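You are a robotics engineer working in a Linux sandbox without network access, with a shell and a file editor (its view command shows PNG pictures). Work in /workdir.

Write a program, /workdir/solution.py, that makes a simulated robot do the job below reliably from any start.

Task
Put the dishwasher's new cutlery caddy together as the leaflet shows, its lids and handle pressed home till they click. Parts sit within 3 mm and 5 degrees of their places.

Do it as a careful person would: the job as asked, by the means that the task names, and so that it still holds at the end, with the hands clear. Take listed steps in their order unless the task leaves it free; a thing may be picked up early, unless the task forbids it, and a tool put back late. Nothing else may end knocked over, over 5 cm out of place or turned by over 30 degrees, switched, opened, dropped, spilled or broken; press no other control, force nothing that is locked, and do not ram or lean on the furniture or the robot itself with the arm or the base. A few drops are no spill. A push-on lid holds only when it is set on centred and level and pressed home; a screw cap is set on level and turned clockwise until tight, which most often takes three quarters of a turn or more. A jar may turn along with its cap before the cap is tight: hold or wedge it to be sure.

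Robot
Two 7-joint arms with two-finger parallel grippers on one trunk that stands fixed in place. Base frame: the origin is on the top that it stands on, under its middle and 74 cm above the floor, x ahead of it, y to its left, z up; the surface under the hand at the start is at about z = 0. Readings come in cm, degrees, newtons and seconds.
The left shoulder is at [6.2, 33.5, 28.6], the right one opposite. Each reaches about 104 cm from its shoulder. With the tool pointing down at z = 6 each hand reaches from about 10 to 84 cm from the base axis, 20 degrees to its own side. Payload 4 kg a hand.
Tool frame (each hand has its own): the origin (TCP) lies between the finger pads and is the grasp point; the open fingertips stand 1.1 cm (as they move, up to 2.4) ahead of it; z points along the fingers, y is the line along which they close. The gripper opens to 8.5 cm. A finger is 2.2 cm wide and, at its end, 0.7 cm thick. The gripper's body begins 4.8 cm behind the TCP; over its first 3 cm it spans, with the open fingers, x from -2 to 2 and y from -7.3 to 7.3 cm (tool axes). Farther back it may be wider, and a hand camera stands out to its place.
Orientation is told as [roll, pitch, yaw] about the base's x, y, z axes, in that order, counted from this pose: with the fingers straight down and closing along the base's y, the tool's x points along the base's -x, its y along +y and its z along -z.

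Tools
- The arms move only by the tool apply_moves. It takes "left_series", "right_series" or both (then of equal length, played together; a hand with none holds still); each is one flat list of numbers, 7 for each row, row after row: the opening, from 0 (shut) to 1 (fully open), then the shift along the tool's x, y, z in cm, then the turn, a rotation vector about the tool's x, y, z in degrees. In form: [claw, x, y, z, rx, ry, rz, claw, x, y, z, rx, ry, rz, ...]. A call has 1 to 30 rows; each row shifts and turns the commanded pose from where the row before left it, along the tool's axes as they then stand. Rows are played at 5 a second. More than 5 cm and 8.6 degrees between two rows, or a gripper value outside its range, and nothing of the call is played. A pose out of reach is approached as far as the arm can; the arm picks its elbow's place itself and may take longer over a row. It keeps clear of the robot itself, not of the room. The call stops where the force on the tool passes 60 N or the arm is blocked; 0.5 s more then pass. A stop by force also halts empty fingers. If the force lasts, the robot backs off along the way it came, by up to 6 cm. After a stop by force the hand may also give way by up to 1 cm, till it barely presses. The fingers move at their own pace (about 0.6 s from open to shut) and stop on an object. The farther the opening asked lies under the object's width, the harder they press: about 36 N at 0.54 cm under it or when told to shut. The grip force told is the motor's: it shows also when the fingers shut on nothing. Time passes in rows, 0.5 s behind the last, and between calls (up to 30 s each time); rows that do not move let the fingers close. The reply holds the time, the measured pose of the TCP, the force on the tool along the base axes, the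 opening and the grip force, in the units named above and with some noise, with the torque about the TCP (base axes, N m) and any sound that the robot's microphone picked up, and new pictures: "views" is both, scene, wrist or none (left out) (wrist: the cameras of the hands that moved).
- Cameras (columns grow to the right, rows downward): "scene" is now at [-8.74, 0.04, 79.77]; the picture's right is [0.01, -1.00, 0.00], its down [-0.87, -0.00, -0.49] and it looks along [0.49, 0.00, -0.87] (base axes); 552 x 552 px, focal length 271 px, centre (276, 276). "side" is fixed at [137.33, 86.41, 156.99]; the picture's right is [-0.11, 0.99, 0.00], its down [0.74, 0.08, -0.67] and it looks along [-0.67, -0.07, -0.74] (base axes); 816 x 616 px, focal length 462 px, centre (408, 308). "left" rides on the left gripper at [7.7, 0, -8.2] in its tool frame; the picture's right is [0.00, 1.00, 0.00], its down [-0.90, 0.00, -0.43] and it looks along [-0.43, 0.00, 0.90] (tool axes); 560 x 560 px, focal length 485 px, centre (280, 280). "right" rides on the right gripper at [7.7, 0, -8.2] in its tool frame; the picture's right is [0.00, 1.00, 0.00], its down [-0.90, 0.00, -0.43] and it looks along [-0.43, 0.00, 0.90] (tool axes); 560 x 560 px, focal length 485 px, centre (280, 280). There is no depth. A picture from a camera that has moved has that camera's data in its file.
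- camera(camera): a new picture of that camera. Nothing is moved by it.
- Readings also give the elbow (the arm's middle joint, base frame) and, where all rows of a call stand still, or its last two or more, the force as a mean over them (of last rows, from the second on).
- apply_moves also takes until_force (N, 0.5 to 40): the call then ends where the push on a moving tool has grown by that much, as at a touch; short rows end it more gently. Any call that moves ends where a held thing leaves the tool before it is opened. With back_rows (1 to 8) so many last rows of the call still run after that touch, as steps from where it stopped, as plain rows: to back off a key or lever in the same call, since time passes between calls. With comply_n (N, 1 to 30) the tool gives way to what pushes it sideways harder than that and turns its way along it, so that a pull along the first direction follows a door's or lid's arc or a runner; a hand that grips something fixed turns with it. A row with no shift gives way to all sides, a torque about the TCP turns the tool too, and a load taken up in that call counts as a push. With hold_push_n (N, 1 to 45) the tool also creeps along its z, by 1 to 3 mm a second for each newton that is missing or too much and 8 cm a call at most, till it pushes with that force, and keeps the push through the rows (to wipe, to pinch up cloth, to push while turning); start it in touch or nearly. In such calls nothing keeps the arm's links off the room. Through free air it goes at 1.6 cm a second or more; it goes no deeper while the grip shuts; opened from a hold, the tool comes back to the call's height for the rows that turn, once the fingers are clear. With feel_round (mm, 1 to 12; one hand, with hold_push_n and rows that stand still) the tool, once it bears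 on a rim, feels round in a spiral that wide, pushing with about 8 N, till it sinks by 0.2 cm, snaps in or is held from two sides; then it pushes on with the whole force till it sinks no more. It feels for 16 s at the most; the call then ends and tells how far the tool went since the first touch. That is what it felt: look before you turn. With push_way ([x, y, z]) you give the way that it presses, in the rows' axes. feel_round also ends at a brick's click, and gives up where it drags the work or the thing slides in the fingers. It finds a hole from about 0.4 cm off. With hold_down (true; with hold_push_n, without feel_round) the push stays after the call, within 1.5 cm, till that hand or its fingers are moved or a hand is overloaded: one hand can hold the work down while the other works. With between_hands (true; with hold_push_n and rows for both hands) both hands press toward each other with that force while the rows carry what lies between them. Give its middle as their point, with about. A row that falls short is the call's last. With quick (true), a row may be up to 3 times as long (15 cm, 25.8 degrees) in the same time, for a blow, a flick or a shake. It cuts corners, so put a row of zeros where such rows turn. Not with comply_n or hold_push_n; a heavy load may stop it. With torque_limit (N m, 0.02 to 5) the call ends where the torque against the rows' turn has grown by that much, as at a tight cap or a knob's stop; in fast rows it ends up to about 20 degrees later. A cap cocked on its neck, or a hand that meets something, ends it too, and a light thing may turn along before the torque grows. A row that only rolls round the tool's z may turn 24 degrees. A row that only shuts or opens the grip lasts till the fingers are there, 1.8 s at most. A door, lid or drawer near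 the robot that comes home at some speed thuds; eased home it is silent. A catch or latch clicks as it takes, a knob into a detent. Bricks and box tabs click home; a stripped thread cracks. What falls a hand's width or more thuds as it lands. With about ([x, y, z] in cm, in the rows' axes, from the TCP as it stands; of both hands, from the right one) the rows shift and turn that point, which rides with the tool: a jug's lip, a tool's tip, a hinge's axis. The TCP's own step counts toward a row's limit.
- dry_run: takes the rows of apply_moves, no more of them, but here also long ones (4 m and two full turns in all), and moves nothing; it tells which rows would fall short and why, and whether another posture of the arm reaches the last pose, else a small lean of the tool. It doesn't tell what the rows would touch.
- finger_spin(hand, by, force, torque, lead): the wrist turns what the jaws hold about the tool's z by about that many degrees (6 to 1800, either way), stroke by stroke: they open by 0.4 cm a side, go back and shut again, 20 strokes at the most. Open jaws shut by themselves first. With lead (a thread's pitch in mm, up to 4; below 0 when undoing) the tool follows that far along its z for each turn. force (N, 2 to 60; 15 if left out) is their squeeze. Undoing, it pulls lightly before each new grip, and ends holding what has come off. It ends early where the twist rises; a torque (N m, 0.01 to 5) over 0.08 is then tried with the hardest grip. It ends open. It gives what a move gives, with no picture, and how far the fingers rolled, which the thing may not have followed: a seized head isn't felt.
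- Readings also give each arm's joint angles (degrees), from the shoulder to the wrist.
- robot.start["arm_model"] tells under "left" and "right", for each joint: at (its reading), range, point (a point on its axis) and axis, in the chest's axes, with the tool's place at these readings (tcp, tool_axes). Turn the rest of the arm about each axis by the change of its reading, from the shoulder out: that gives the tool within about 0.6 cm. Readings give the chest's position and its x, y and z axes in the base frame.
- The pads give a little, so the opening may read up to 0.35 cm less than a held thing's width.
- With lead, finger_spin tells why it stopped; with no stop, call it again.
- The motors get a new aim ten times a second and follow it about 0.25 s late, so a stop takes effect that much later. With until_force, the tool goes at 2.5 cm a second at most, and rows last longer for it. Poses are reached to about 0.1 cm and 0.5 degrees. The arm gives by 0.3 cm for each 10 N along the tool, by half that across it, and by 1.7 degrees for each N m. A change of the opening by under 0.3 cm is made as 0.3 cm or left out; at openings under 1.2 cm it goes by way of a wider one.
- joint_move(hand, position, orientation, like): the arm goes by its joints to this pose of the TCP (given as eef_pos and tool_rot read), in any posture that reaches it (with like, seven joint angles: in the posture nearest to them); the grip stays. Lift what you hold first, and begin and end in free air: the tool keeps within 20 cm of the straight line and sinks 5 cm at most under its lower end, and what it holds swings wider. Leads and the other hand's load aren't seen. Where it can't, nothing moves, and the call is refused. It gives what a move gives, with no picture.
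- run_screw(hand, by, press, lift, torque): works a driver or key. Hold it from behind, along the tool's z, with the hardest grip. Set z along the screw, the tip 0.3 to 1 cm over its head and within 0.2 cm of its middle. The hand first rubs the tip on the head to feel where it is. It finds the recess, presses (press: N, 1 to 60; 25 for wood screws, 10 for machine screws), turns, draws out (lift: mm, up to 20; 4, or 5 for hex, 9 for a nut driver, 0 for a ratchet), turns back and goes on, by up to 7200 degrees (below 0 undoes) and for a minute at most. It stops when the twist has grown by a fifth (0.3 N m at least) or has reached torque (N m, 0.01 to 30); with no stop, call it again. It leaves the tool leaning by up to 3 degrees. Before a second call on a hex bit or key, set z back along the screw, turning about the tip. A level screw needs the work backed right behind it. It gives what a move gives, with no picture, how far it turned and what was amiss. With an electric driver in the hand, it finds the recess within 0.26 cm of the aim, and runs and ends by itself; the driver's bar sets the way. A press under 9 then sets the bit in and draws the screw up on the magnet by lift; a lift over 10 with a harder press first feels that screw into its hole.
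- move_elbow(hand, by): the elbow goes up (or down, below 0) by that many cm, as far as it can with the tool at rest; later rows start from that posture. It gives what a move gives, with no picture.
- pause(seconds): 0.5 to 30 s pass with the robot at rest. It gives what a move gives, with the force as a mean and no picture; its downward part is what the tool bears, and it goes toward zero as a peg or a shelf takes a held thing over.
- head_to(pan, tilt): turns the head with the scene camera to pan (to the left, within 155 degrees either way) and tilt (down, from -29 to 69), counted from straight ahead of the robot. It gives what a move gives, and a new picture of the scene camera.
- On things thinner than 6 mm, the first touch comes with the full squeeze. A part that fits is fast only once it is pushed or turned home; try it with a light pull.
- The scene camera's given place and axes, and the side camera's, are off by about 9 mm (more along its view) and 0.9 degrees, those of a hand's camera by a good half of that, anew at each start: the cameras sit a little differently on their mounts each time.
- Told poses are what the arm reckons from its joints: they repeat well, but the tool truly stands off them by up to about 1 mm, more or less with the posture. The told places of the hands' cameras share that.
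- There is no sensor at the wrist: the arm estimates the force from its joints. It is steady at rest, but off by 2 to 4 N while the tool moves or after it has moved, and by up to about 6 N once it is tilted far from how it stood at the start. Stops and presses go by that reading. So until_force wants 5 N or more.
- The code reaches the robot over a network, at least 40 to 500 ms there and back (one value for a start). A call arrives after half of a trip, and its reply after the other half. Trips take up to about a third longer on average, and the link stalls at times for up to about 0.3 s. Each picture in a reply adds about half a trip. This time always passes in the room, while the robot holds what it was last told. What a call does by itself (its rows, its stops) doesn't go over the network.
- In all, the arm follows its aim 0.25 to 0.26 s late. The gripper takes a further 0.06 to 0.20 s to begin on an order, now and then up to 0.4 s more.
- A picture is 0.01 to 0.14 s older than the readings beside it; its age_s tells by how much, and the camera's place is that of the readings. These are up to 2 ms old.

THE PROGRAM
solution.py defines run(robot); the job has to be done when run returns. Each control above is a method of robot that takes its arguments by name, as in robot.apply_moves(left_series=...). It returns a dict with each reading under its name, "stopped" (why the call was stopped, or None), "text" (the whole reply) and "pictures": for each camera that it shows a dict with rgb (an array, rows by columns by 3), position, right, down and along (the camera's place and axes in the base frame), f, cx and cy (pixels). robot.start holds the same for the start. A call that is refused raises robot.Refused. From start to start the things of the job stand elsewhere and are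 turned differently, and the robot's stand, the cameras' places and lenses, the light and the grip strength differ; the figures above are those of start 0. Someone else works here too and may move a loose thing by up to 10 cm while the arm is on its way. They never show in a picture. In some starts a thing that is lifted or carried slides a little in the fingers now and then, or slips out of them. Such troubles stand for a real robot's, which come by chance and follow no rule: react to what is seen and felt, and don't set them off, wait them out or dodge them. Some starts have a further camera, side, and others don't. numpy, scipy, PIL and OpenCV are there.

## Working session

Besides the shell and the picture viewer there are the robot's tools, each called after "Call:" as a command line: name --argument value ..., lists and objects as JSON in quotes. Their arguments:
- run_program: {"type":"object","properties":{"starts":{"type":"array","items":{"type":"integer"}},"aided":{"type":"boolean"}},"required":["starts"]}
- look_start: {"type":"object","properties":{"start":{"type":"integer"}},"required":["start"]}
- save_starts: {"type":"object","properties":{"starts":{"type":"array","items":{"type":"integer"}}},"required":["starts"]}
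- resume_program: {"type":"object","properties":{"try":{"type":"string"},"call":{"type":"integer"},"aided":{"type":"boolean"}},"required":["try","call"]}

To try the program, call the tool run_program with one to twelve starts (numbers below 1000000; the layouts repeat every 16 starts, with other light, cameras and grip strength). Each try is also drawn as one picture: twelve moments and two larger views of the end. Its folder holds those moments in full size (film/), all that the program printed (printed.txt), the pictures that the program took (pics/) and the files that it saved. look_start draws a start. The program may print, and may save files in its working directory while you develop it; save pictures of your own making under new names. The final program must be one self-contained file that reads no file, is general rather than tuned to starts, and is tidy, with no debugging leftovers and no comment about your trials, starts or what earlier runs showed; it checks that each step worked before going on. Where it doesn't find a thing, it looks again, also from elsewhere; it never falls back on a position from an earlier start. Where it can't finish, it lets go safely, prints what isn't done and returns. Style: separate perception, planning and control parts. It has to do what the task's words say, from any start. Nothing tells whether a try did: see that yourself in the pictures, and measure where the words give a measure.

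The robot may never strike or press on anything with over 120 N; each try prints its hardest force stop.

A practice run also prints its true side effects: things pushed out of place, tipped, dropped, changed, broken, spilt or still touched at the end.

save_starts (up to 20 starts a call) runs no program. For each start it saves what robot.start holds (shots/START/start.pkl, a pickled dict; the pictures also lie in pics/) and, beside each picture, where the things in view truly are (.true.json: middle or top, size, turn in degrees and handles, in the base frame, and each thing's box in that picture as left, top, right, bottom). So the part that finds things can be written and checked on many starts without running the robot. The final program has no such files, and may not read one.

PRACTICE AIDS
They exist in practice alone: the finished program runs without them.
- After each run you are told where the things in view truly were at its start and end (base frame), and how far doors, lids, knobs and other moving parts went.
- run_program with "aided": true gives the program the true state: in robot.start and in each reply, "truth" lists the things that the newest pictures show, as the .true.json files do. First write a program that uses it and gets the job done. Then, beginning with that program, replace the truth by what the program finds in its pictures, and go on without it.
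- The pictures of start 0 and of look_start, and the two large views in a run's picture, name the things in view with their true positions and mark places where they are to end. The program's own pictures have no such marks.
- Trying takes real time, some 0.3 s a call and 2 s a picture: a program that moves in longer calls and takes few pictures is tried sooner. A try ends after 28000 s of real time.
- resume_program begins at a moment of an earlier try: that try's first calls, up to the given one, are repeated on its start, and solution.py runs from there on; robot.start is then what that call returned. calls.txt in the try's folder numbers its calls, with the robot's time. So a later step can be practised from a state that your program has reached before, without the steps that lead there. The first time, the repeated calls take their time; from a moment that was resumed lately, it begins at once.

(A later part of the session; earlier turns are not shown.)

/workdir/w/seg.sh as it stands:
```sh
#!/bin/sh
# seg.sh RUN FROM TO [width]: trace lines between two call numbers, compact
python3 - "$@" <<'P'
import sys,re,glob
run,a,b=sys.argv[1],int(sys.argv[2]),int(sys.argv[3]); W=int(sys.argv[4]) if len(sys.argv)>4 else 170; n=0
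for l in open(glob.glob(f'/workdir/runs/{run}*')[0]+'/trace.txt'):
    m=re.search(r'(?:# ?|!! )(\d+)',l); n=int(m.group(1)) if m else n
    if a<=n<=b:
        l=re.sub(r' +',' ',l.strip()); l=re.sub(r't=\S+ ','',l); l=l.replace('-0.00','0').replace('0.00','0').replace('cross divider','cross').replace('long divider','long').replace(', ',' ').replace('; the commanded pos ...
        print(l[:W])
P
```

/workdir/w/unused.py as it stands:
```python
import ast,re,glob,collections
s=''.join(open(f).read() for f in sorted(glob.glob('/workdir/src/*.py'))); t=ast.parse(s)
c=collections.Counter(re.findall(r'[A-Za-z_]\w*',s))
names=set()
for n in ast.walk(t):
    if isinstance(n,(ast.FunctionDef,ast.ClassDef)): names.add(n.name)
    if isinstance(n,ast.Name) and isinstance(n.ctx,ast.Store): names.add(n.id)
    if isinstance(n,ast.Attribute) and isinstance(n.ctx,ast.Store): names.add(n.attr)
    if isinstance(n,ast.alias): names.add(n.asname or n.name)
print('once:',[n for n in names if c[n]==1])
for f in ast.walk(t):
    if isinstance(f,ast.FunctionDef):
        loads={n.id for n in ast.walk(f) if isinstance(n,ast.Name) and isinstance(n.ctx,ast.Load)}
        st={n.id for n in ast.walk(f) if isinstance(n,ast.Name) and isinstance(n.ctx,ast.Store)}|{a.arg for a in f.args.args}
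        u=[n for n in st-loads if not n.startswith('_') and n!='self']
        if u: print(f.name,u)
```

```bash
cd /workdir; export OMP_NUM_THREADS=1; w/seg.sh 049_start47 50 125 200 | grep -v fit_nearby | head -40; echo; w/seg.sh 049_start51 260 300 170 | grep -v fit_nearby | grep -A12 "Trouble" | head -20
```

```text
#50 refine handle 0.74/170 at[44.90 -25.89 11.01] h-89.8 t0.1
survey # 50 [('blu' '[36 23 2]') ('blu' '[30 37 2]') ('blu' '[40 35 2]') ('blu' '[17 42 1]') ('ora' '[24 5 2]') ('ora' '[14 -14 1]') ('lon' '[38 -28 10]') ('cro' '[26 -29 10]') ('cro' '[26 -38 10]') (
== long [0 0 -0.05] # 50 t 157.4 real 291
-- work # 50
#52 refine long 0.93/212 at[37.65 -27.88 9.89] h90.1 t1.9
#52 take right grasp[0.0 0.0 -1.0] z[0.0 -0.0 -1.0] w0.4 d3.4 sk0.0 FINAL at[38 -28 9] dir[0.0 0.0 -1.0]
#53 fit[take] long 0.68/347 d[0.03 0.05 -0.01 -0.52 0.14 0.05] at[37.59 -27.85 9.88]
#53 fit[take] long 0.78/135 d[0.01 0.02 0 0 0 -0.01] at[37.57 -27.85 9.88]
#55 push([0 0 -4.40],8) free r [37.61 -27.83 8.83] rot[0.2 0.0 -89.8] F[1.0 1.4 -0.1] o=2.19
#55 centre err[0.03 0.02] rot[-0.2 0.0 -0.1] r [37.61 -27.83 8.83] rot[0.2 0.0 -89.8] F[1.0 1.4 -0.1] o=2.19
#56 opening(0.0) r [37.76 -27.85 8.86] rot[0.7 0.0 -89.9] F[3.0 1.1 0.8] o=0.41
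#57 lift(4.0) r [37.51 -27.86 12.85] rot[0.2 0.0 -89.9] F[0.9 -0.6 0.2] o=0.41 | true [37.6 -28.0 9.4] yaw -90.0 tilt 0 rel [-0.14 0.08 3.45]
#59 fit[hover] shell 0.99/185 d[-0.24 0 -0.03 -0.01 0 -0.85] at[35.72 0.11 10.31]
#59 hover r [36.06 0.35 21.64] rot[1.0 -0.8 -89.1] F[1.8 1.7 5.7] o=0.44 | true [36.6 -8.7 15.2] yaw -88.0 tilt 7 rel [-8.97 0.28 6.57]
grip [0 0 -1.02 0 0 0] [73.5 26.2 36.5 94.9 -15.5 64.1 57.8] goal [35.72 0.11 9.24]
#61 push([0 0 -1.63],6) free r [35.69 0.36 19.97] rot[0.1 -0.6 -90.4] F[0.5 2.3 5.2] o=0.41 | true [35.7 -9.2 14.8] yaw -90.0 tilt 1 rel [-9.50 0.07 5.27]
#62 centre err[-0.01 0] rot[-0.1 -0.5 -0.3] r [35.69 0.18 19.96] rot[0.1 -0.5 -90.4] F[0.5 1.5 4.8] o=0.41 | true [35.7 -9.4 14.8] yaw -90.0 tilt 1 rel [-9.53 0.07 5.24]
#63 push([0 0 -10.95],6) HIT r [35.61 0.68 11.46] rot[0.1 -0.7 -90.3] F[0.3 3.4 1.6] o=0.41 | true [35.6 -8.6 13.3] yaw -90.0 tilt 41 rel [-9.30 0.04 -1.73]
#64 push([0 0 -2.62],6) HIT r [35.57 0.63 9.72] rot[0.1 -1.0 -90.5] F[-0.5 1.8 0.0] o=0.41 | true [35.6 -8.1 12.7] yaw -91.0 tilt 48 rel [-8.78 0.11 -2.83]
#66 opening(2.2) r [35.64 0.45 9.73] rot[0.1 -0.4 -90.5] F[1.3 0.4 0.9] o=2.19
#67 lift(5.0) r [35.68 0.43 14.74] rot[0.1 -0.3 -90.5] F[-0.3 0.8 0.4] o=2.19
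#68 opening(0.0) r [35.67 0.42 14.74] rot[0.1 -0.3 -90.5] F[-0.4 1.0 1.3] o=0.41
#69 push([0 0 -4.41],6) HIT r [35.69 0.41 14.74] rot[0.1 -0.3 -90.5] F[-0.4 0.2 1.8] o=0.41
#70 push([0 0 -4.43],12) HIT r [35.67 0.44 14.74] rot[0.2 -0.3 -90.5] F[0.3 -0.2 2.0] o=0.41
#71 push([0 0 -4.43],20) HIT r [35.68 0.47 14.73] rot[0.1 -0.2 -90.5] F[0.4 -0.4 1.7] o=0.41
#72 lift(6.0) r [35.65 0.40 20.75] rot[0.1 -0.3 -90.5] F[1.6 -0.1 -0.1] o=0.41
>> not flush
Trouble: the long does not seem to sit in its place
-- review # 72
#73 lift(5.3) r [35.59 0.45 25.97] rot[0.1 -0.3 -90.5] F[1.8 1.2 -1.7] o=0.41
!! 75 202.6 None {'heard': 'thud'}
#75 refine shell 0.92/400 at[35.66 -0.43 10.33] h-0.9 t0.0
#75 fit[seated] long 0.40/212 d[-0.02 -0.05 -0.05 -0.07 -0.04 0.22] at[35.71 -0.45 10.23]
#81 refine long 0.72/207 at[47.31 -1.55 9.90] h88.5 t0.1
#81 refine long 0.71/212 at[47.42 2.49 9.90] h88.5 t0.5
#87 refine long 0.41/176 at[48.32 -2.24 9.90] h90.1 t4.3
#93 refine long 0.40/176 at[48.11 3.68 9.90] h89.9 t3.3
>> #101 locate[tumbled] of 551 none
>> #111 locate[tumbled] of 2456 0.67/1831 mid[35.48 -1.60 10.18] h85 t28 | true [35.6 -1.7 10.2] yaw -95.0 tilt 28
>> #121 locate[study] of 2285 0.64/2074 mid[35.54 -1.54 10.21] h85 t28 | true [35.6 -1.7 10.2] yaw -95.0 tilt 28

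Trouble: the orange lid slipped out of the fingers
-- review # 275
#276 lift(8.6) l [38.93 -18.88 26.08] rot[0.5 -0.3 -179.6] F[-2.5 0.0 -0.3] o=0.0
#278 refine shell 0.89/354 at[35.86 -9.92 10.26] h0.3 t0.0
#278 fit[seated] orange lid 0.94/137 d[0.05 -0.09 -0.05 -0.04 -0.03 -0.38] at[38.85 -18.85 10.51]
-- work # 278
>> #292 locate[study] of 876 0.80/714 mid[38.83 -18.76 11.11] h-0 t1 | true [38.8 -18.8 11.0] yaw 90.0 tilt 0
>> #294 take right grasp[0.0 0.0 2.6] z[0.0 -0.0 -1.0] w0.5 d1.3 sk0.0 FINAL at[39 -19 13] dir[0.0 -0.0 -1.0]
#295 fit[take] orange lid 0.78/1085 d[0.01 0 -0.03 0.11 0.53 0.15] at[38.85 -18.76 10.73]
#295 fit[take] orange lid 0.81/328 d[0 -0.01 -0.02 0 0 0.01] at[38.85 -18.77 10.71]
#297 push([0.03 -0.04 -2.30],8) free r [38.98 -18.68 13.50] rot[0.6 0.3 179.9] F[-0.2 0.0 -0.4] o=2.01
#298 opening(0.0) r [38.98 -18.69 13.52] rot[0.6 0.3 179.9] F[-0.4 -0.8 0.1] o=0.53
>> #298 taken o=0.53 mid[38.85 -18.75 11.08] h-0 t1 | true [38.8 -18.7 11.0] yaw 90.0 tilt 0
```

```bash
cd /workdir && cat build.sh && diff -rq src w/src_v2; ./build.sh final; wc solution.py; awk 'length>120' solution.py | wc -l; python3 w/unused.py
```

```text
#!/bin/sh
# build.sh final | dev | exp FILE
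cd /workdir
case $1 in
 final) cat src/*.py > solution.py;;
 dev) cat src/*.py w/z_dev.py w/z_trace.py > solution.py;;
 exp) cat src/*.py w/z_dev.py $2 > solution.py;;
esac
python3 -m py_compile solution.py && wc -l solution.py
2201 solution.py
  2201  13112 109995 solution.py
0
once: []
standing ['hand']
tumbled ['spot']
```

```bash
cd /workdir && wc -l src/*.py && cat src/h_job.py
```

```text
   166 src/a_geometry.py
   272 src/b_models.py
   405 src/c_perception.py
   153 src/d_grasps.py
   371 src/e_planning.py
   251 src/f_control.py
   201 src/g_scout.py
   382 src/h_job.py
  2201 total


# ----------------------------------------------------------------------------------------------
# Control: taking parts up
# ----------------------------------------------------------------------------------------------

class Picker:
    """Takes a part up, however it lies, and gets it into a grasp with which it can be set in."""

    def __init__(self, scout):
        self.scout, self.arms, self.bench = scout, scout.arms, scout.bench
        self.failures = []      # tool poses at which a grasp came to nothing

    def fetch(self, shape, seat):
        """Takes up a part of one kind: one that is in the way on the caddy, or else the nearest that stands."""
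        parts = sorted((part for part in self.bench.loose if part.shape is shape),
                       key=lambda part: (not part.upright, distance(part.pose, seat)))
        for part in list(filter(self.bench.on_caddy, parts)) or parts:
            options = grasp_options(self.arms.hands, self.bench, part, seat, self.failures)
            for hand, grasp in itertools.islice(options, 10):
                self.arms.use(hand)
                with contextlib.suppress(Unreachable):
                    return (self.pick if part.upright and grasp.final else self.catch)(hand, part, grasp)
        raise Unreachable(f"no {shape.name} is in reach")

    def pick(self, hand, part, grasp):
        shape, look, tool = part.shape, LOOKS[part.shape], part.stance() @ grasp.pose
        overs = [aimed_at(frame(turn=(0, 0, turn)) @ tool, part.pose[:3, 3], look.range_) for turn in look.turns]
        hand.claw = 8.5
        view = self.arms.travel(hand, [min(overs, key=lambda pose: strain(hand.shoulder, pose))], look=True,
                                onward=[shifted(tool, z=z) for z in (5, 0, 12)])
        sighting = refine(shape, view, part.pose, self.bench.boxes(without=part))
        pose = turned_like(sighting.pose, part.pose)
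        if sighting.support < look.support - DOUBT or angle_between(pose, part.pose) > 20:
            raise Astray(part, "is not where it was")
        part.pose = pose
        self.take(hand, part, grasp, [view])
        hand.lift(4)
        return hand

    def catch(self, hand, part, grasp):
        """Takes up a part that has fallen or that stands in a tight spot."""
        hand.claw = grasp.opening
        if not self.arms.way(hand, part.pose @ grasp.approach[-1], [part.pose @ grasp.entry]):
            raise Unreachable(f"the {part.shape.name} cannot be reached that way")
        part.upright = False
        views = self.size_up(hand, part, grasp)
        if not views:
            raise Trouble(f"the {part.shape.name} lies otherwise than it seemed")
        self.take(hand, part, grasp, views)
        boxes = hand_boxes(hand.opening) + part.moved(inverse(hand.pose)).boxes()
        if hand.push(5 * way_out(hand.pose, boxes, self.bench.obstacles()), force=20):
            self.failures.append(part.pose @ grasp.entry)
            hand.release()
            hand.back_off(8)
            raise Astray(part, "is caught on something")
        return hand

    def size_up(self, hand, part, grasp):
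        """Measures a part from aside and, if the grasp still suits, brings the hand in line and returns some views."""
        expected = part.pose
        views = self.scout.study(hand, part, (part.pose @ grasp.approach[3] @ CAMERA_IN_TOOL)[:3, 3])
        giver = self.arms.holder()
        if giver:
            giver.hold(part.shape, inverse(giver.pose) @ part.pose, giver.grasp)
        unchanged = distance(part.pose, expected) < 0.6 and angle_between(part.pose, expected) < 8
        if not (leaves_room(giver.grasp, grasp, margin=0.4) if giver else unchanged):
            return None
        hand.claw = grasp.opening
        self.arms.travel(hand, [part.pose @ grasp.approach[-1]], onward=[part.pose @ grasp.entry])
        return views[:2]

    def take(self, hand, part, grasp, earlier):
        """Measures a part again from close by, puts the fingers round it and shuts them."""
        shape, screens = part.shape, self.scout.screens(hand, part)
        model, spread = (shape, shape.spread) if part.upright else (FALLEN[shape].model, (0.5, 0.5, 0.5, 3, 3, 3))
        way = -UP if part.upright else (part.pose @ grasp.entry)[:3, 2]

        def short_of(gap):
            return shifted(part.stance() @ grasp.entry, *(-gap * way))

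        hand.claw = grasp.opening
        start = max(grasp.depth + 2.5, (short_of(0) - hand.aim)[:3, 3] @ way - 8)
        view = hand.move([short_of(start), short_of(grasp.depth + 2.5)], look=True)
        part.pose = fit_pose(model, [*earlier, view], part.pose, spread, screens, reach=4 if part.upright else 8).pose
        try:
            if fit_pose(model, [view], part.pose, [0.03] * 6, screens, reach=3).support < 0.4:
                raise Astray(part, "has moved")
            hand.move([short_of(grasp.depth + 1)])
            self.close_on(hand, part, grasp, short_of(0), way)
        except Astray:
            self.failures.append(short_of(0))
            hand.set_opening(grasp.opening)
            hand.move([short_of(11)], step=1.5)
            raise
        self.bench.forget(part)
        grip = jaws_aligned(inverse(hand.pose) @ part.stance()) if grasp.final else inverse(grasp.pose)
        hand.hold(shape, grip, grasp)

    def close_on(self, hand, part, grasp, tool, way):
        """The last stretch. Round a flat thing the fingers feel for what it lies on."""
        if not grasp.final:
            hand.centre(shifted(tool, *(-(grasp.depth + 1) * way)), (0, 0, FINGER_REACH))
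        if hand.push((grasp.depth + 1 + 0.4 * grasp.flat) * way, force=6 if grasp.flat else 8):
            if (tool - hand.pose)[:3, 3] @ way > (0.35 if grasp.final else 0.15 + 0.35 * grasp.depth):
                raise Astray(part, "cannot be got at that way")
            hand.back_off(0.2 if grasp.final else 0.05)
        if part.upright:
            hand.centre(tool, (0, 0, FINGER_REACH))
        if grasp.final:
            hand.set_opening(0)
        else:
            hand.shut_in_place(grasp.width)
        if not least_opening(grasp.width) < hand.opening < (grasp.opening if grasp.skew else grasp.width + 0.26):
            raise Astray(part, "is not in the fingers")

    def hand_over(self, giver, seat):
        """Passes the held part to the other hand, and returns that one."""
        taker = self.arms.other(giver)
        for _ in range(6):
            self.arms.use(giver)
            for tool, grasp in itertools.islice(handovers(giver, taker, self.bench, seat, self.failures), 1):
                try:
                    self.arms.travel(giver, [tool])
                    part = giver.load.moved(giver.pose)
                    views = self.size_up(taker, part, grasp)
                except (Unreachable, Astray):
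                    if not giver.load:
                        raise
                    self.failures.append(tool @ giver.load.pose @ grasp.entry)
                    continue
                if views:
                    self.take(taker, part, grasp, views)
                    giver.release()
                    giver.back_off(14)
                    return taker
        raise Unreachable(f"the {giver.load.shape.name} cannot be passed to the other hand")

    def check_grip(self, hand):
        """Has the other hand measure how the part sits in the fingers."""
        self.arms.use(self.arms.other(hand))
        part = hand.load.moved(hand.pose)
        expected = part.pose
        self.scout.study(self.arms.other(hand), part, hand.pose[:3, 3] + 30 * UP)
        held = inverse(turned_like(part.pose, expected, 90 if part.shape in LIDS else 180)) @ hand.pose
        for grasp in sorted(FINAL_GRASPS[part.shape], key=lambda grasp: distance(held, grasp.pose)):
            if distance(held, grasp.pose) < 0.3 + grasp.depth / 2 and angle_between(held, grasp.pose) < 10:
                return hand.hold(part.shape, jaws_aligned(inverse(held)), grasp)
        hand.hold(part.shape, inverse(held), replace(hand.grasp, final=False))

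    def put_down(self, hand):
        """Lays the held part on free table."""
        self.arms.use(hand)
        self.arms.travel(hand, resting_places(hand, self.bench))
        hand.lower(5)
        part = hand.load.moved(hand.pose)
        hand.relax()
        hand.release()
        self.bench.note(replace(part, upright=sets_down(part.shape, hand.grasp)))
        hand.lift(15)

    def ready(self, shape, seat):
        """Gets a part of one kind into a grasp with which it can be set in, and returns the hand."""
        hand = self.arms.holder() or self.fetch(shape, seat)
        for _ in range(4):
            if hand.grasp.final:
                return hand
            if sets_down(shape, hand.grasp):
                self.put_down(hand)
                hand = self.fetch(shape, seat)
            else:
                hand = self.hand_over(hand, seat)
        raise Trouble(f"the {shape.name} is still held awkwardly")


# ----------------------------------------------------------------------------------------------
# Control: setting parts in
# ----------------------------------------------------------------------------------------------

class Fitter:
    """Brings a held part into its seat by sight and touch."""

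    def __init__(self, scout):
        self.scout, self.arms, self.bench = scout, scout.arms, scout.bench

    def hover(self, hand, seat):
        """Carries the held part over its seat and measures both there. Returns the tool's pose for the seat."""
        shape = hand.load.shape
        target, _ = placing(hand.shoulder, self.bench.shell.pose @ seat, hand.load.pose)
        way_round = inverse(self.bench.shell.pose) @ target
        over = shifted(target, z=shape.height - seat[2, 3] + 3.0)
        self.arms.use(hand)
        view = self.arms.travel(hand, [over @ hand.grasp.pose], look=True)
        if shape in LIDS:
            sighting = held_lid(shape, view, hand.pose @ hand.load.pose, closing_axis(hand.load.pose), hand.opening)
            if sighting.support > 0.45:
                hand.hold(shape, inverse(hand.pose) @ sighting.pose, hand.grasp)
        held = [box.grown(0.15) for box in hand.load.moved(hand.pose).boxes()]
        spread = (0.1, 0.1, 0.05, 0.05, 0.05, 0.3)
        shell = fit_nearby(self.scout.caddy_shape(), view, self.bench.shell.pose, spread, held)
        if shell.support < 0.5:
            raise Trouble("the caddy has moved")
        self.bench.note_shell(shell.pose)
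        return self.bench.shell.pose @ way_round @ hand.grasp.pose

    def come_down(self, hand, goal, gap):
        """Brings the held part's foot to a small gap over the rim, straight above its seat."""
        foot = place(hand.load.pose, (0, 0, -hand.load.shape.height))
        hand.move([at_height(goal, hand.aim[2, 3])], step=1.0, rest=False)
        if not hand.lower(place(hand.pose, foot)[2] - self.bench.shell.pose[2, 3] - gap):
            hand.centre(goal, foot)

    def feel_in(self, hand, floor, past, pattern, step=0.5):
        """Lowers the tool toward one height, tapping round for the way in, and tells whether it got past another."""
        middle, axes = hand.aim, level(hand.aim @ hand.load.pose)[:3, :2]
        for offset in pattern:
            if offset.any():
                over = shifted(hand.aim, z=0.25)
                hand.move([over, over, at_height(shifted(middle, *axes @ offset), over[2, 3])])
            hand.lower(hand.aim[2, 3] - floor, step=step)
            if hand.pose[2, 3] < past:
                return True
        return False

    def enter(self, hand, seat, taps):
        """Gets the held part as far into its seat as it goes without force, with so many taps at most, if it can."""
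        shape, goal = hand.load.shape, self.hover(hand, seat)
        home = goal[2, 3]
        self.come_down(hand, goal, 0.3 if shape in LIDS else 1.6)
        if shape in LIDS:
            return self.feel_in(hand, home - 0.6, home + 0.33, tap_pattern(0.11, 3, 3)[:taps], step=0.2)
        if shape is HANDLE:
            return self.feel_in(hand, home - 1, home + 1.7, tap_pattern(0.17, 3, 1)[:taps], step=0.3)
        floor = home - 0.4 if shape is LONG_DIVIDER else home + hand.grasp.depth + 0.4
        past = floor + (2 if shape is LONG_DIVIDER else 0.5)
        return (self.feel_in(hand, floor, home + DIVIDER_HEIGHT - 1.5, tap_pattern(0.13, 3, 1)[:taps])
                and (hand.pose[2, 3] < past or self.feel_in(hand, floor, past, tap_pattern(0.07, 2, 2)[:2 * taps])))

    def set_in(self, hand, seat):
        """Sets the held part in, looking at it anew if that takes more than a few taps, and lets go."""
        shape, clicks = hand.load.shape, hand.clicks
        for taps in (3 if shape in LIDS else 7, 30):
            if self.enter(hand, seat, taps):
                break
            if shape is HANDLE and hand.lower(4, 25, step=0.15) and hand.clicks > clicks:
                break       # it was in after all, and had only slid down in the fingers
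            hand.lift(shape.height + 1)
        else:
            raise Trouble(f"the {shape.name} does not go in")
        if shape not in SLOTS:
            self.press_home(hand, clicks)
        hand.relax()
        hand.release()
        hand.lift(5)

    def press_home(self, hand, clicks):
        for force in (25, 40):
            if hand.clicks == clicks:
                hand.lower(4, force, step=0.15)
        if hand.clicks == clicks:
            hand.bear_down(45)
        if hand.clicks == clicks:
            raise Trouble(f"the {hand.load.shape.name} did not click")

    def tamp(self, hand):
        """Pushes a divider down with the fingertips, and tells whether they then feel it level with the rim."""
        rim = self.bench.shell.pose[2, 3]
        hand.set_opening(0)
        for force in (6, 12, 20):
            hand.lower(hand.aim[2, 3] - rim, force)
            over_rim = corners_of([box.moved(hand.pose) for box in finger_boxes(0)])[:, 2].min() - rim
            if over_rim < 0.35:
                break
        hand.lift(6)
        return -0.8 < over_rim < 0.35


# ----------------------------------------------------------------------------------------------
# The job
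# ----------------------------------------------------------------------------------------------

class Assembly:
    ATTEMPTS = 12

    def __init__(self, robot):
        self.arms = Arms(robot)
        self.bench = self.arms.bench
        self.scout = Scout(self.arms)
        self.picker, self.fitter = Picker(self.scout), Fitter(self.scout)
        self.troubles = (Trouble, robot.Refused)
        self.astray = None      # the part that has to be found again
        self.home = False       # whether the step's part was heard or felt to go home

    def prepare(self):
        self.scout.find_shell(ROUGH_SHELL, ROUGH_RISES)
        for hand in self.arms.hands:
            self.scout.calibrate(hand)
        self.scout.survey()

    def work(self, shape, seat):
        """Fetches the step's part, unless it is in hand, sets it in and checks it."""
        if not (self.arms.holder() or any(part.shape is shape for part in self.bench.loose)):
            self.scout.hunt(Part(shape, self.bench.shell.pose @ seat))
        hand = self.picker.ready(shape, self.bench.shell.pose @ seat)
        self.fitter.set_in(hand, seat)
        self.home = shape not in SLOTS or self.fitter.tamp(hand)
        self.astray = Part(shape, self.bench.shell.pose @ seat, upright=False)
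        if not (self.home and self.scout.seated(self.scout.view_caddy(hand), shape, seat)):
            raise Astray(self.astray, "does not seem to sit in its place")

    def review(self, shape, seat):
        """Takes the hands clear and finds out how things stand. Tells whether the step is done after all."""
        self.clear()
        holder = self.arms.holder()
        hand = self.scout.hand_for(self.arms.out[0].shoulder if self.arms.out else (0, 0))
        view = self.scout.view_caddy(hand)
        if holder:
            if holder.grasp.final:
                self.picker.check_grip(holder)
            return False
        if not self.astray:
            return False
        self.bench.forget(self.astray)
        expected = self.bench.shell.pose @ seat
        if self.scout.seated(view, shape, seat):
            part = Part(shape, expected, upright=False)
            self.bench.note(part)
        else:
            part = self.scout.hunt(self.astray)
        self.astray = None
        if distance(part.pose, expected) > 0.4 or angle_between(turned_like(part.pose, expected), expected) > 5:
            return False
        if shape in SLOTS:
            self.arms.use(hand)
            tips = [shifted(expected @ grasp.pose, z=grasp.depth + 3) for grasp in FINAL_GRASPS[shape]]
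            self.arms.travel(hand, sorted(tips[:2], key=lambda tool: strain(hand.shoulder, tool)))
            self.home = self.fitter.tamp(hand)
        if self.home:
            self.bench.forget(part)
        return self.home

    def clear(self):
        for hand in self.arms.out:
            hand.lift(max(0.0, 26 - hand.pose[2, 3]))
            self.arms.untwist(hand, 60 if hand.load else 35)

    def persist(self, first, again):
        """Does something, and after each trouble takes it up again."""
        for attempt in range(self.ATTEMPTS):
            try:
                return again() if attempt else first()
            except self.troubles as trouble:
                print("Trouble:", trouble)
                if isinstance(trouble, Astray):
                    self.astray = trouble.part
        raise Trouble("it did not work after several attempts")

    def step(self, shape, seat):
        self.astray, self.home, self.picker.failures = None, False, []
        self.persist(lambda: self.work(shape, seat), lambda: self.review(shape, seat) or self.work(shape, seat))
        self.bench.fitted.append(Part(shape, seat))

    def finish(self):
        """Puts down what is still in hand and parks both arms."""
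        self.clear()
        if self.arms.holder():
            self.picker.put_down(self.arms.holder())
        self.arms.use(None)

    def run(self):
        try:
            self.persist(self.prepare, lambda: self.clear() or self.prepare())
            for shape, seat in STEPS:
                self.step(shape, seat)
        except Trouble:
            print("Not fitted:", ", ".join(shape.name for shape, _ in STEPS[len(self.bench.fitted):]))
        with contextlib.suppress(Trouble):
            self.persist(self.finish, self.finish)


def run(robot):
    Assembly(robot).run()
```

```bash
cd /workdir && cat src/g_scout.py
```

```text
# ----------------------------------------------------------------------------------------------
# Control: looking round
# ----------------------------------------------------------------------------------------------

@dataclass
class Look:
    """How a kind of part is looked for and looked at."""
    count: int          # how many there are
    support: float      # what a sighting needs to count
    points: int
    range_: float       # from how far it is measured
    turns: tuple = (0,)     # and with the hand turned by how much from the grasp


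LOOKS = {BLUE_LID: Look(4, 0.85, 140, 23), ORANGE_LID: Look(2, 0.85, 140, 23), LONG_DIVIDER: Look(1, 0.80, 160, 33),
         CROSS_DIVIDER: Look(3, 0.76, 75, 26), HANDLE: Look(1, 0.76, 125, 33, (90, -90))}
SURVEY = ((31, 5), (29, 34), (33, -30), (31, -14), (40, -25), (20, 15), (20, -15), (40, 25), (28, -50), (28, 48))
DOUBT = 0.22        # by so much the support may fall short once a part is expected there
SURVEY_RANGE, CADDY_RANGE = 47, 31
SIDESTEPS = ((0, 4), (4, 0), (-1, -2.6), (-2.6, -1))     # of the camera, across its view, to tell depth
ROUGH_SHELL = replace(SHELL, spread=(1, 1, 1, 1, 1, 2))     # as seen by a camera that is not yet calibrated
ROUGH_RISES = np.arange(-1.5, 1.6, 0.5)


def shows_shell(sighting):
    return sighting.support > 0.7 and sighting.points > 150


class Scout:
    """Takes the hand cameras where they are needed and keeps the bench up to date."""

    def __init__(self, arms):
        self.arms, self.bench = arms, arms.bench

    def hand_for(self, spot):
        """The nearer hand, unless that one holds something; the other makes room for it."""
        hand = self.arms.hands[0 if spot[1] > 0 else 1]
        hand = self.arms.other(hand) if hand.load else hand
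        self.arms.use(hand)
        return hand

    def views(self, spots, wishes=(from_above(),), range_=SURVEY_RANGE):
        """Views of one spot after another, each with its spot and its hand."""
        for spot, wish in itertools.product(spots, wishes):
            try:
                hand = self.hand_for(spot)
                yield spot, hand, self.arms.view_of(hand, (*spot, 0), range_, wish)
            except Unreachable:
                continue

    # The caddy

    def find_shell(self, shape, rises=(0,)):
        last = [self.bench.shell.pose[:2, 3]] if self.bench.shell else []
        for spot, _, view in self.views([*last, *SURVEY]):
            for sighting in filter(shows_shell, search(shape, view, spot, 20, count=2, rises=rises)):
                return self.bench.note_shell(sighting.pose)
        raise Trouble("the shell was not found")

    def calibrate(self, hand):
        """Learns how a hand's camera sits from five views of the shell, and makes the hands agree on its place."""
        side = np.sign(hand.shoulder[1])
        for _ in range(3):
            self.arms.use(hand)
            hand.correct(np.eye(4), np.zeros(3))
            views, poses = [], []
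            for turn, lean in ((135, 25), (65, 5), (0, -10), (-65, 5), (-135, 25)):
                shell = self.bench.shell.pose
                view = self.arms.view_of(hand, shell[:3, 3], CADDY_RANGE, from_above(turn * side, lean))
                sighting = refine(ROUGH_SHELL, view, shell, rises=ROUGH_RISES, radius=3.5)
                if shows_shell(sighting):
                    views.append(view)
                    poses.append(sighting.pose)
            if len(views) >= 4:
                mount, shell, misfit = calibrate_camera(views, poses)
                if misfit < 1.2:
                    offset = (self.bench.shell.pose - shell)[:3, 3]
                    hand.correct(mount, offset * (hand is self.arms.hands[1] and np.linalg.norm(offset) < 0.5))
                    return self.bench.note_shell(shifted(shell, *hand.offset))
            self.find_shell(ROUGH_SHELL, ROUGH_RISES)
        raise Trouble(f"the {hand.side} camera could not be calibrated")

    def caddy_shape(self):
        return replace(SHELL, screens=self.bench.covers())

    def view_caddy(self, hand):
        """Looks at the caddy from above and measures where it stands."""
        for turn in (None, 90, -90):
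            self.arms.use(hand)
            view = self.arms.view_of(hand, self.bench.shell.pose[:3, 3], CADDY_RANGE, from_above(turn))
            sighting = refine(self.caddy_shape(), view, self.bench.shell.pose)
            if shows_shell(sighting):
                self.bench.note_shell(sighting.pose)
                return view
            self.find_shell(self.caddy_shape())
        raise Trouble("the caddy could not be measured")

    def seated(self, view, shape, seat):
        """Whether a view shows a part in its seat."""
        expected = self.bench.shell.pose @ seat
        covers = [box.moved(self.bench.shell.pose) for box in self.bench.covers()]
        sighting = fit_pose(OVER_CADDY.get(shape, shape), [view], expected, (0.15, 0.15, 0.1, 0.3, 0.3, 1), covers, 4)
        if shape in SLOTS and not unbroken_top(view, shape, sighting.pose, self.bench.shell.pose):
            return False
        return sighting.support > (0.65 if shape in LIDS else 0.43) and distance(sighting.pose, expected) < 0.35

    # The loose parts

    def missing(self, shape):
        return LOOKS[shape].count - sum(part.shape is shape for part in self.bench.loose + self.bench.fitted)

    def confirm(self, part, first_eye):
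        """Looks at an upright part from closer by and from another side, and tells whether it is really there."""
        look, hand = LOOKS[part.shape], self.hand_for(part.pose[:2, 3])
        view = self.arms.view_of(hand, part.pose[:3, 3], look.range_ + 5, from_across(part.pose, first_eye))
        sighting = refine(part.shape, view, part.pose, self.bench.boxes())
        return (sighting.support > look.support - DOUBT and sighting.points > look.points / 2
                and distance(sighting.pose, part.pose) < (1.5 if part.shape in LIDS else 0.6))

    def note_standing(self, shape, view, spot):
        """Notes the upright parts of one kind that a view shows and that are not yet known."""
        screens = [box.grown(0.5) for box in self.bench.boxes() + self.bench.shell.boxes()]
        for sighting in search(shape, view, spot, 22, screens, self.missing(shape) + 1):
            part, look = Part(shape, sighting.pose), LOOKS[shape]
            likely = sighting.support > look.support - DOUBT / 2 and sighting.points >= look.points
            if likely and tilt(part.pose) < 20 and self.missing(shape) and self.bench.has_room(part):
                with contextlib.suppress(Unreachable):
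                    if (shape in LIDS and sighting.support > look.support) or self.confirm(part, view.pose[:3, 3]):
                        self.bench.note(part)

    def survey(self):
        """Finds one kind of part after another, taking in further places for as long as any is missing."""
        for shape, views in zip(LOOKS, itertools.tee(self.views(SURVEY), len(LOOKS))):
            for spot, _, view in views:
                self.note_standing(shape, view, spot)
                if not self.missing(shape):
                    break

    def screens(self, hand, part):
        other = self.arms.other(hand)
        fingers = [box.grown(0.15).moved(other.pose) for box in hand_boxes(other.opening)]
        return [box.grown(0.1) for box in self.bench.boxes(without=part)] + fingers

    def sight(self, hand, view, range_, part, earlier=()):
        """Adds views from close beside a first one. Returns what they show of a part in any pose, and the views."""
        start, views, screens = hand.aim, [view], self.screens(hand, part)
        for shift in SIDESTEPS:
            poses = self.arms.way(hand, shifted(start, *view.pose[:3, :2] @ shift))
            if poses:
                views.append(hand.move(poses, look=True))
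        if len(views) < 4:
            raise Unreachable(f"the {hand.side} hand has no room to look round")
        points = self.bench.unexplained(surface_points(views, range_), screens)
        sighting = locate(part.shape, [*views, *earlier], tinted(part.shape, view, points), part.pose, screens)
        if sighting:
            self.bench.clutter = points[~inside_any(Part(part.shape, sighting.pose).boxes(), points, 1.0)]
        return sighting, views

    def study(self, hand, part, other_eye, earlier=()):
        """Measures a part in any pose, from its broad side and not from where another eye is. Returns the views."""
        range_, eyes = LOOKS[part.shape].range_ + 4, [other_eye]
        for _ in range(2):
            wish = facing(part, self.screens(hand, part), self.bench.behind(), eyes)
            view = self.arms.view_of(hand, part.face()[:3, 3], range_, wish)
            sighting, views = self.sight(hand, view, range_, part, earlier)
            if sighting:
                part.pose = sighting.pose
                return views
            eyes.append(view.pose[:3, 3])
        raise Astray(part, "is not where it seemed to be")

    def standing(self, hand, view, spot, lost):
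        """A lost part, if a view shows it upright."""
        known = len(self.bench.loose)
        self.note_standing(lost.shape, view, spot)
        return self.bench.loose[-1] if len(self.bench.loose) > known else None

    def tumbled(self, hand, view, spot, lost):
        """A lost part, if a view and some further ones show it in any pose."""
        with contextlib.suppress(Astray, Unreachable):
            sighting, views = self.sight(hand, view, SURVEY_RANGE, lost)
            if sighting:
                part = Part(lost.shape, sighting.pose, upright=False)
                self.study(hand, part, view.pose[:3, 3], views[:2])
                if self.bench.has_room(part):
                    self.bench.note(part)
                    return part
        return None

    def hunt(self, lost):
        """Finds a part that has fallen or been moved: from several sides round where it last was, then everywhere."""
        round_about = from_above(), from_above(90, -5), from_above(-90, -5), from_above(0, -5)
        finders = (self.standing, self.tumbled) if tilt(lost.pose) < 90 else (self.tumbled, self.standing)
        for spot, hand, view in itertools.chain(self.views([lost.pose[:2, 3]], round_about), self.views(SURVEY)):
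            for finder in finders:
                part = finder(hand, view, spot, lost)
                if part:
                    return part
        raise Trouble(f"the {lost.shape.name} was not found")
```

```bash
cd /workdir && cp solution.py w/final_v2.py
```

```text
(no output)
```

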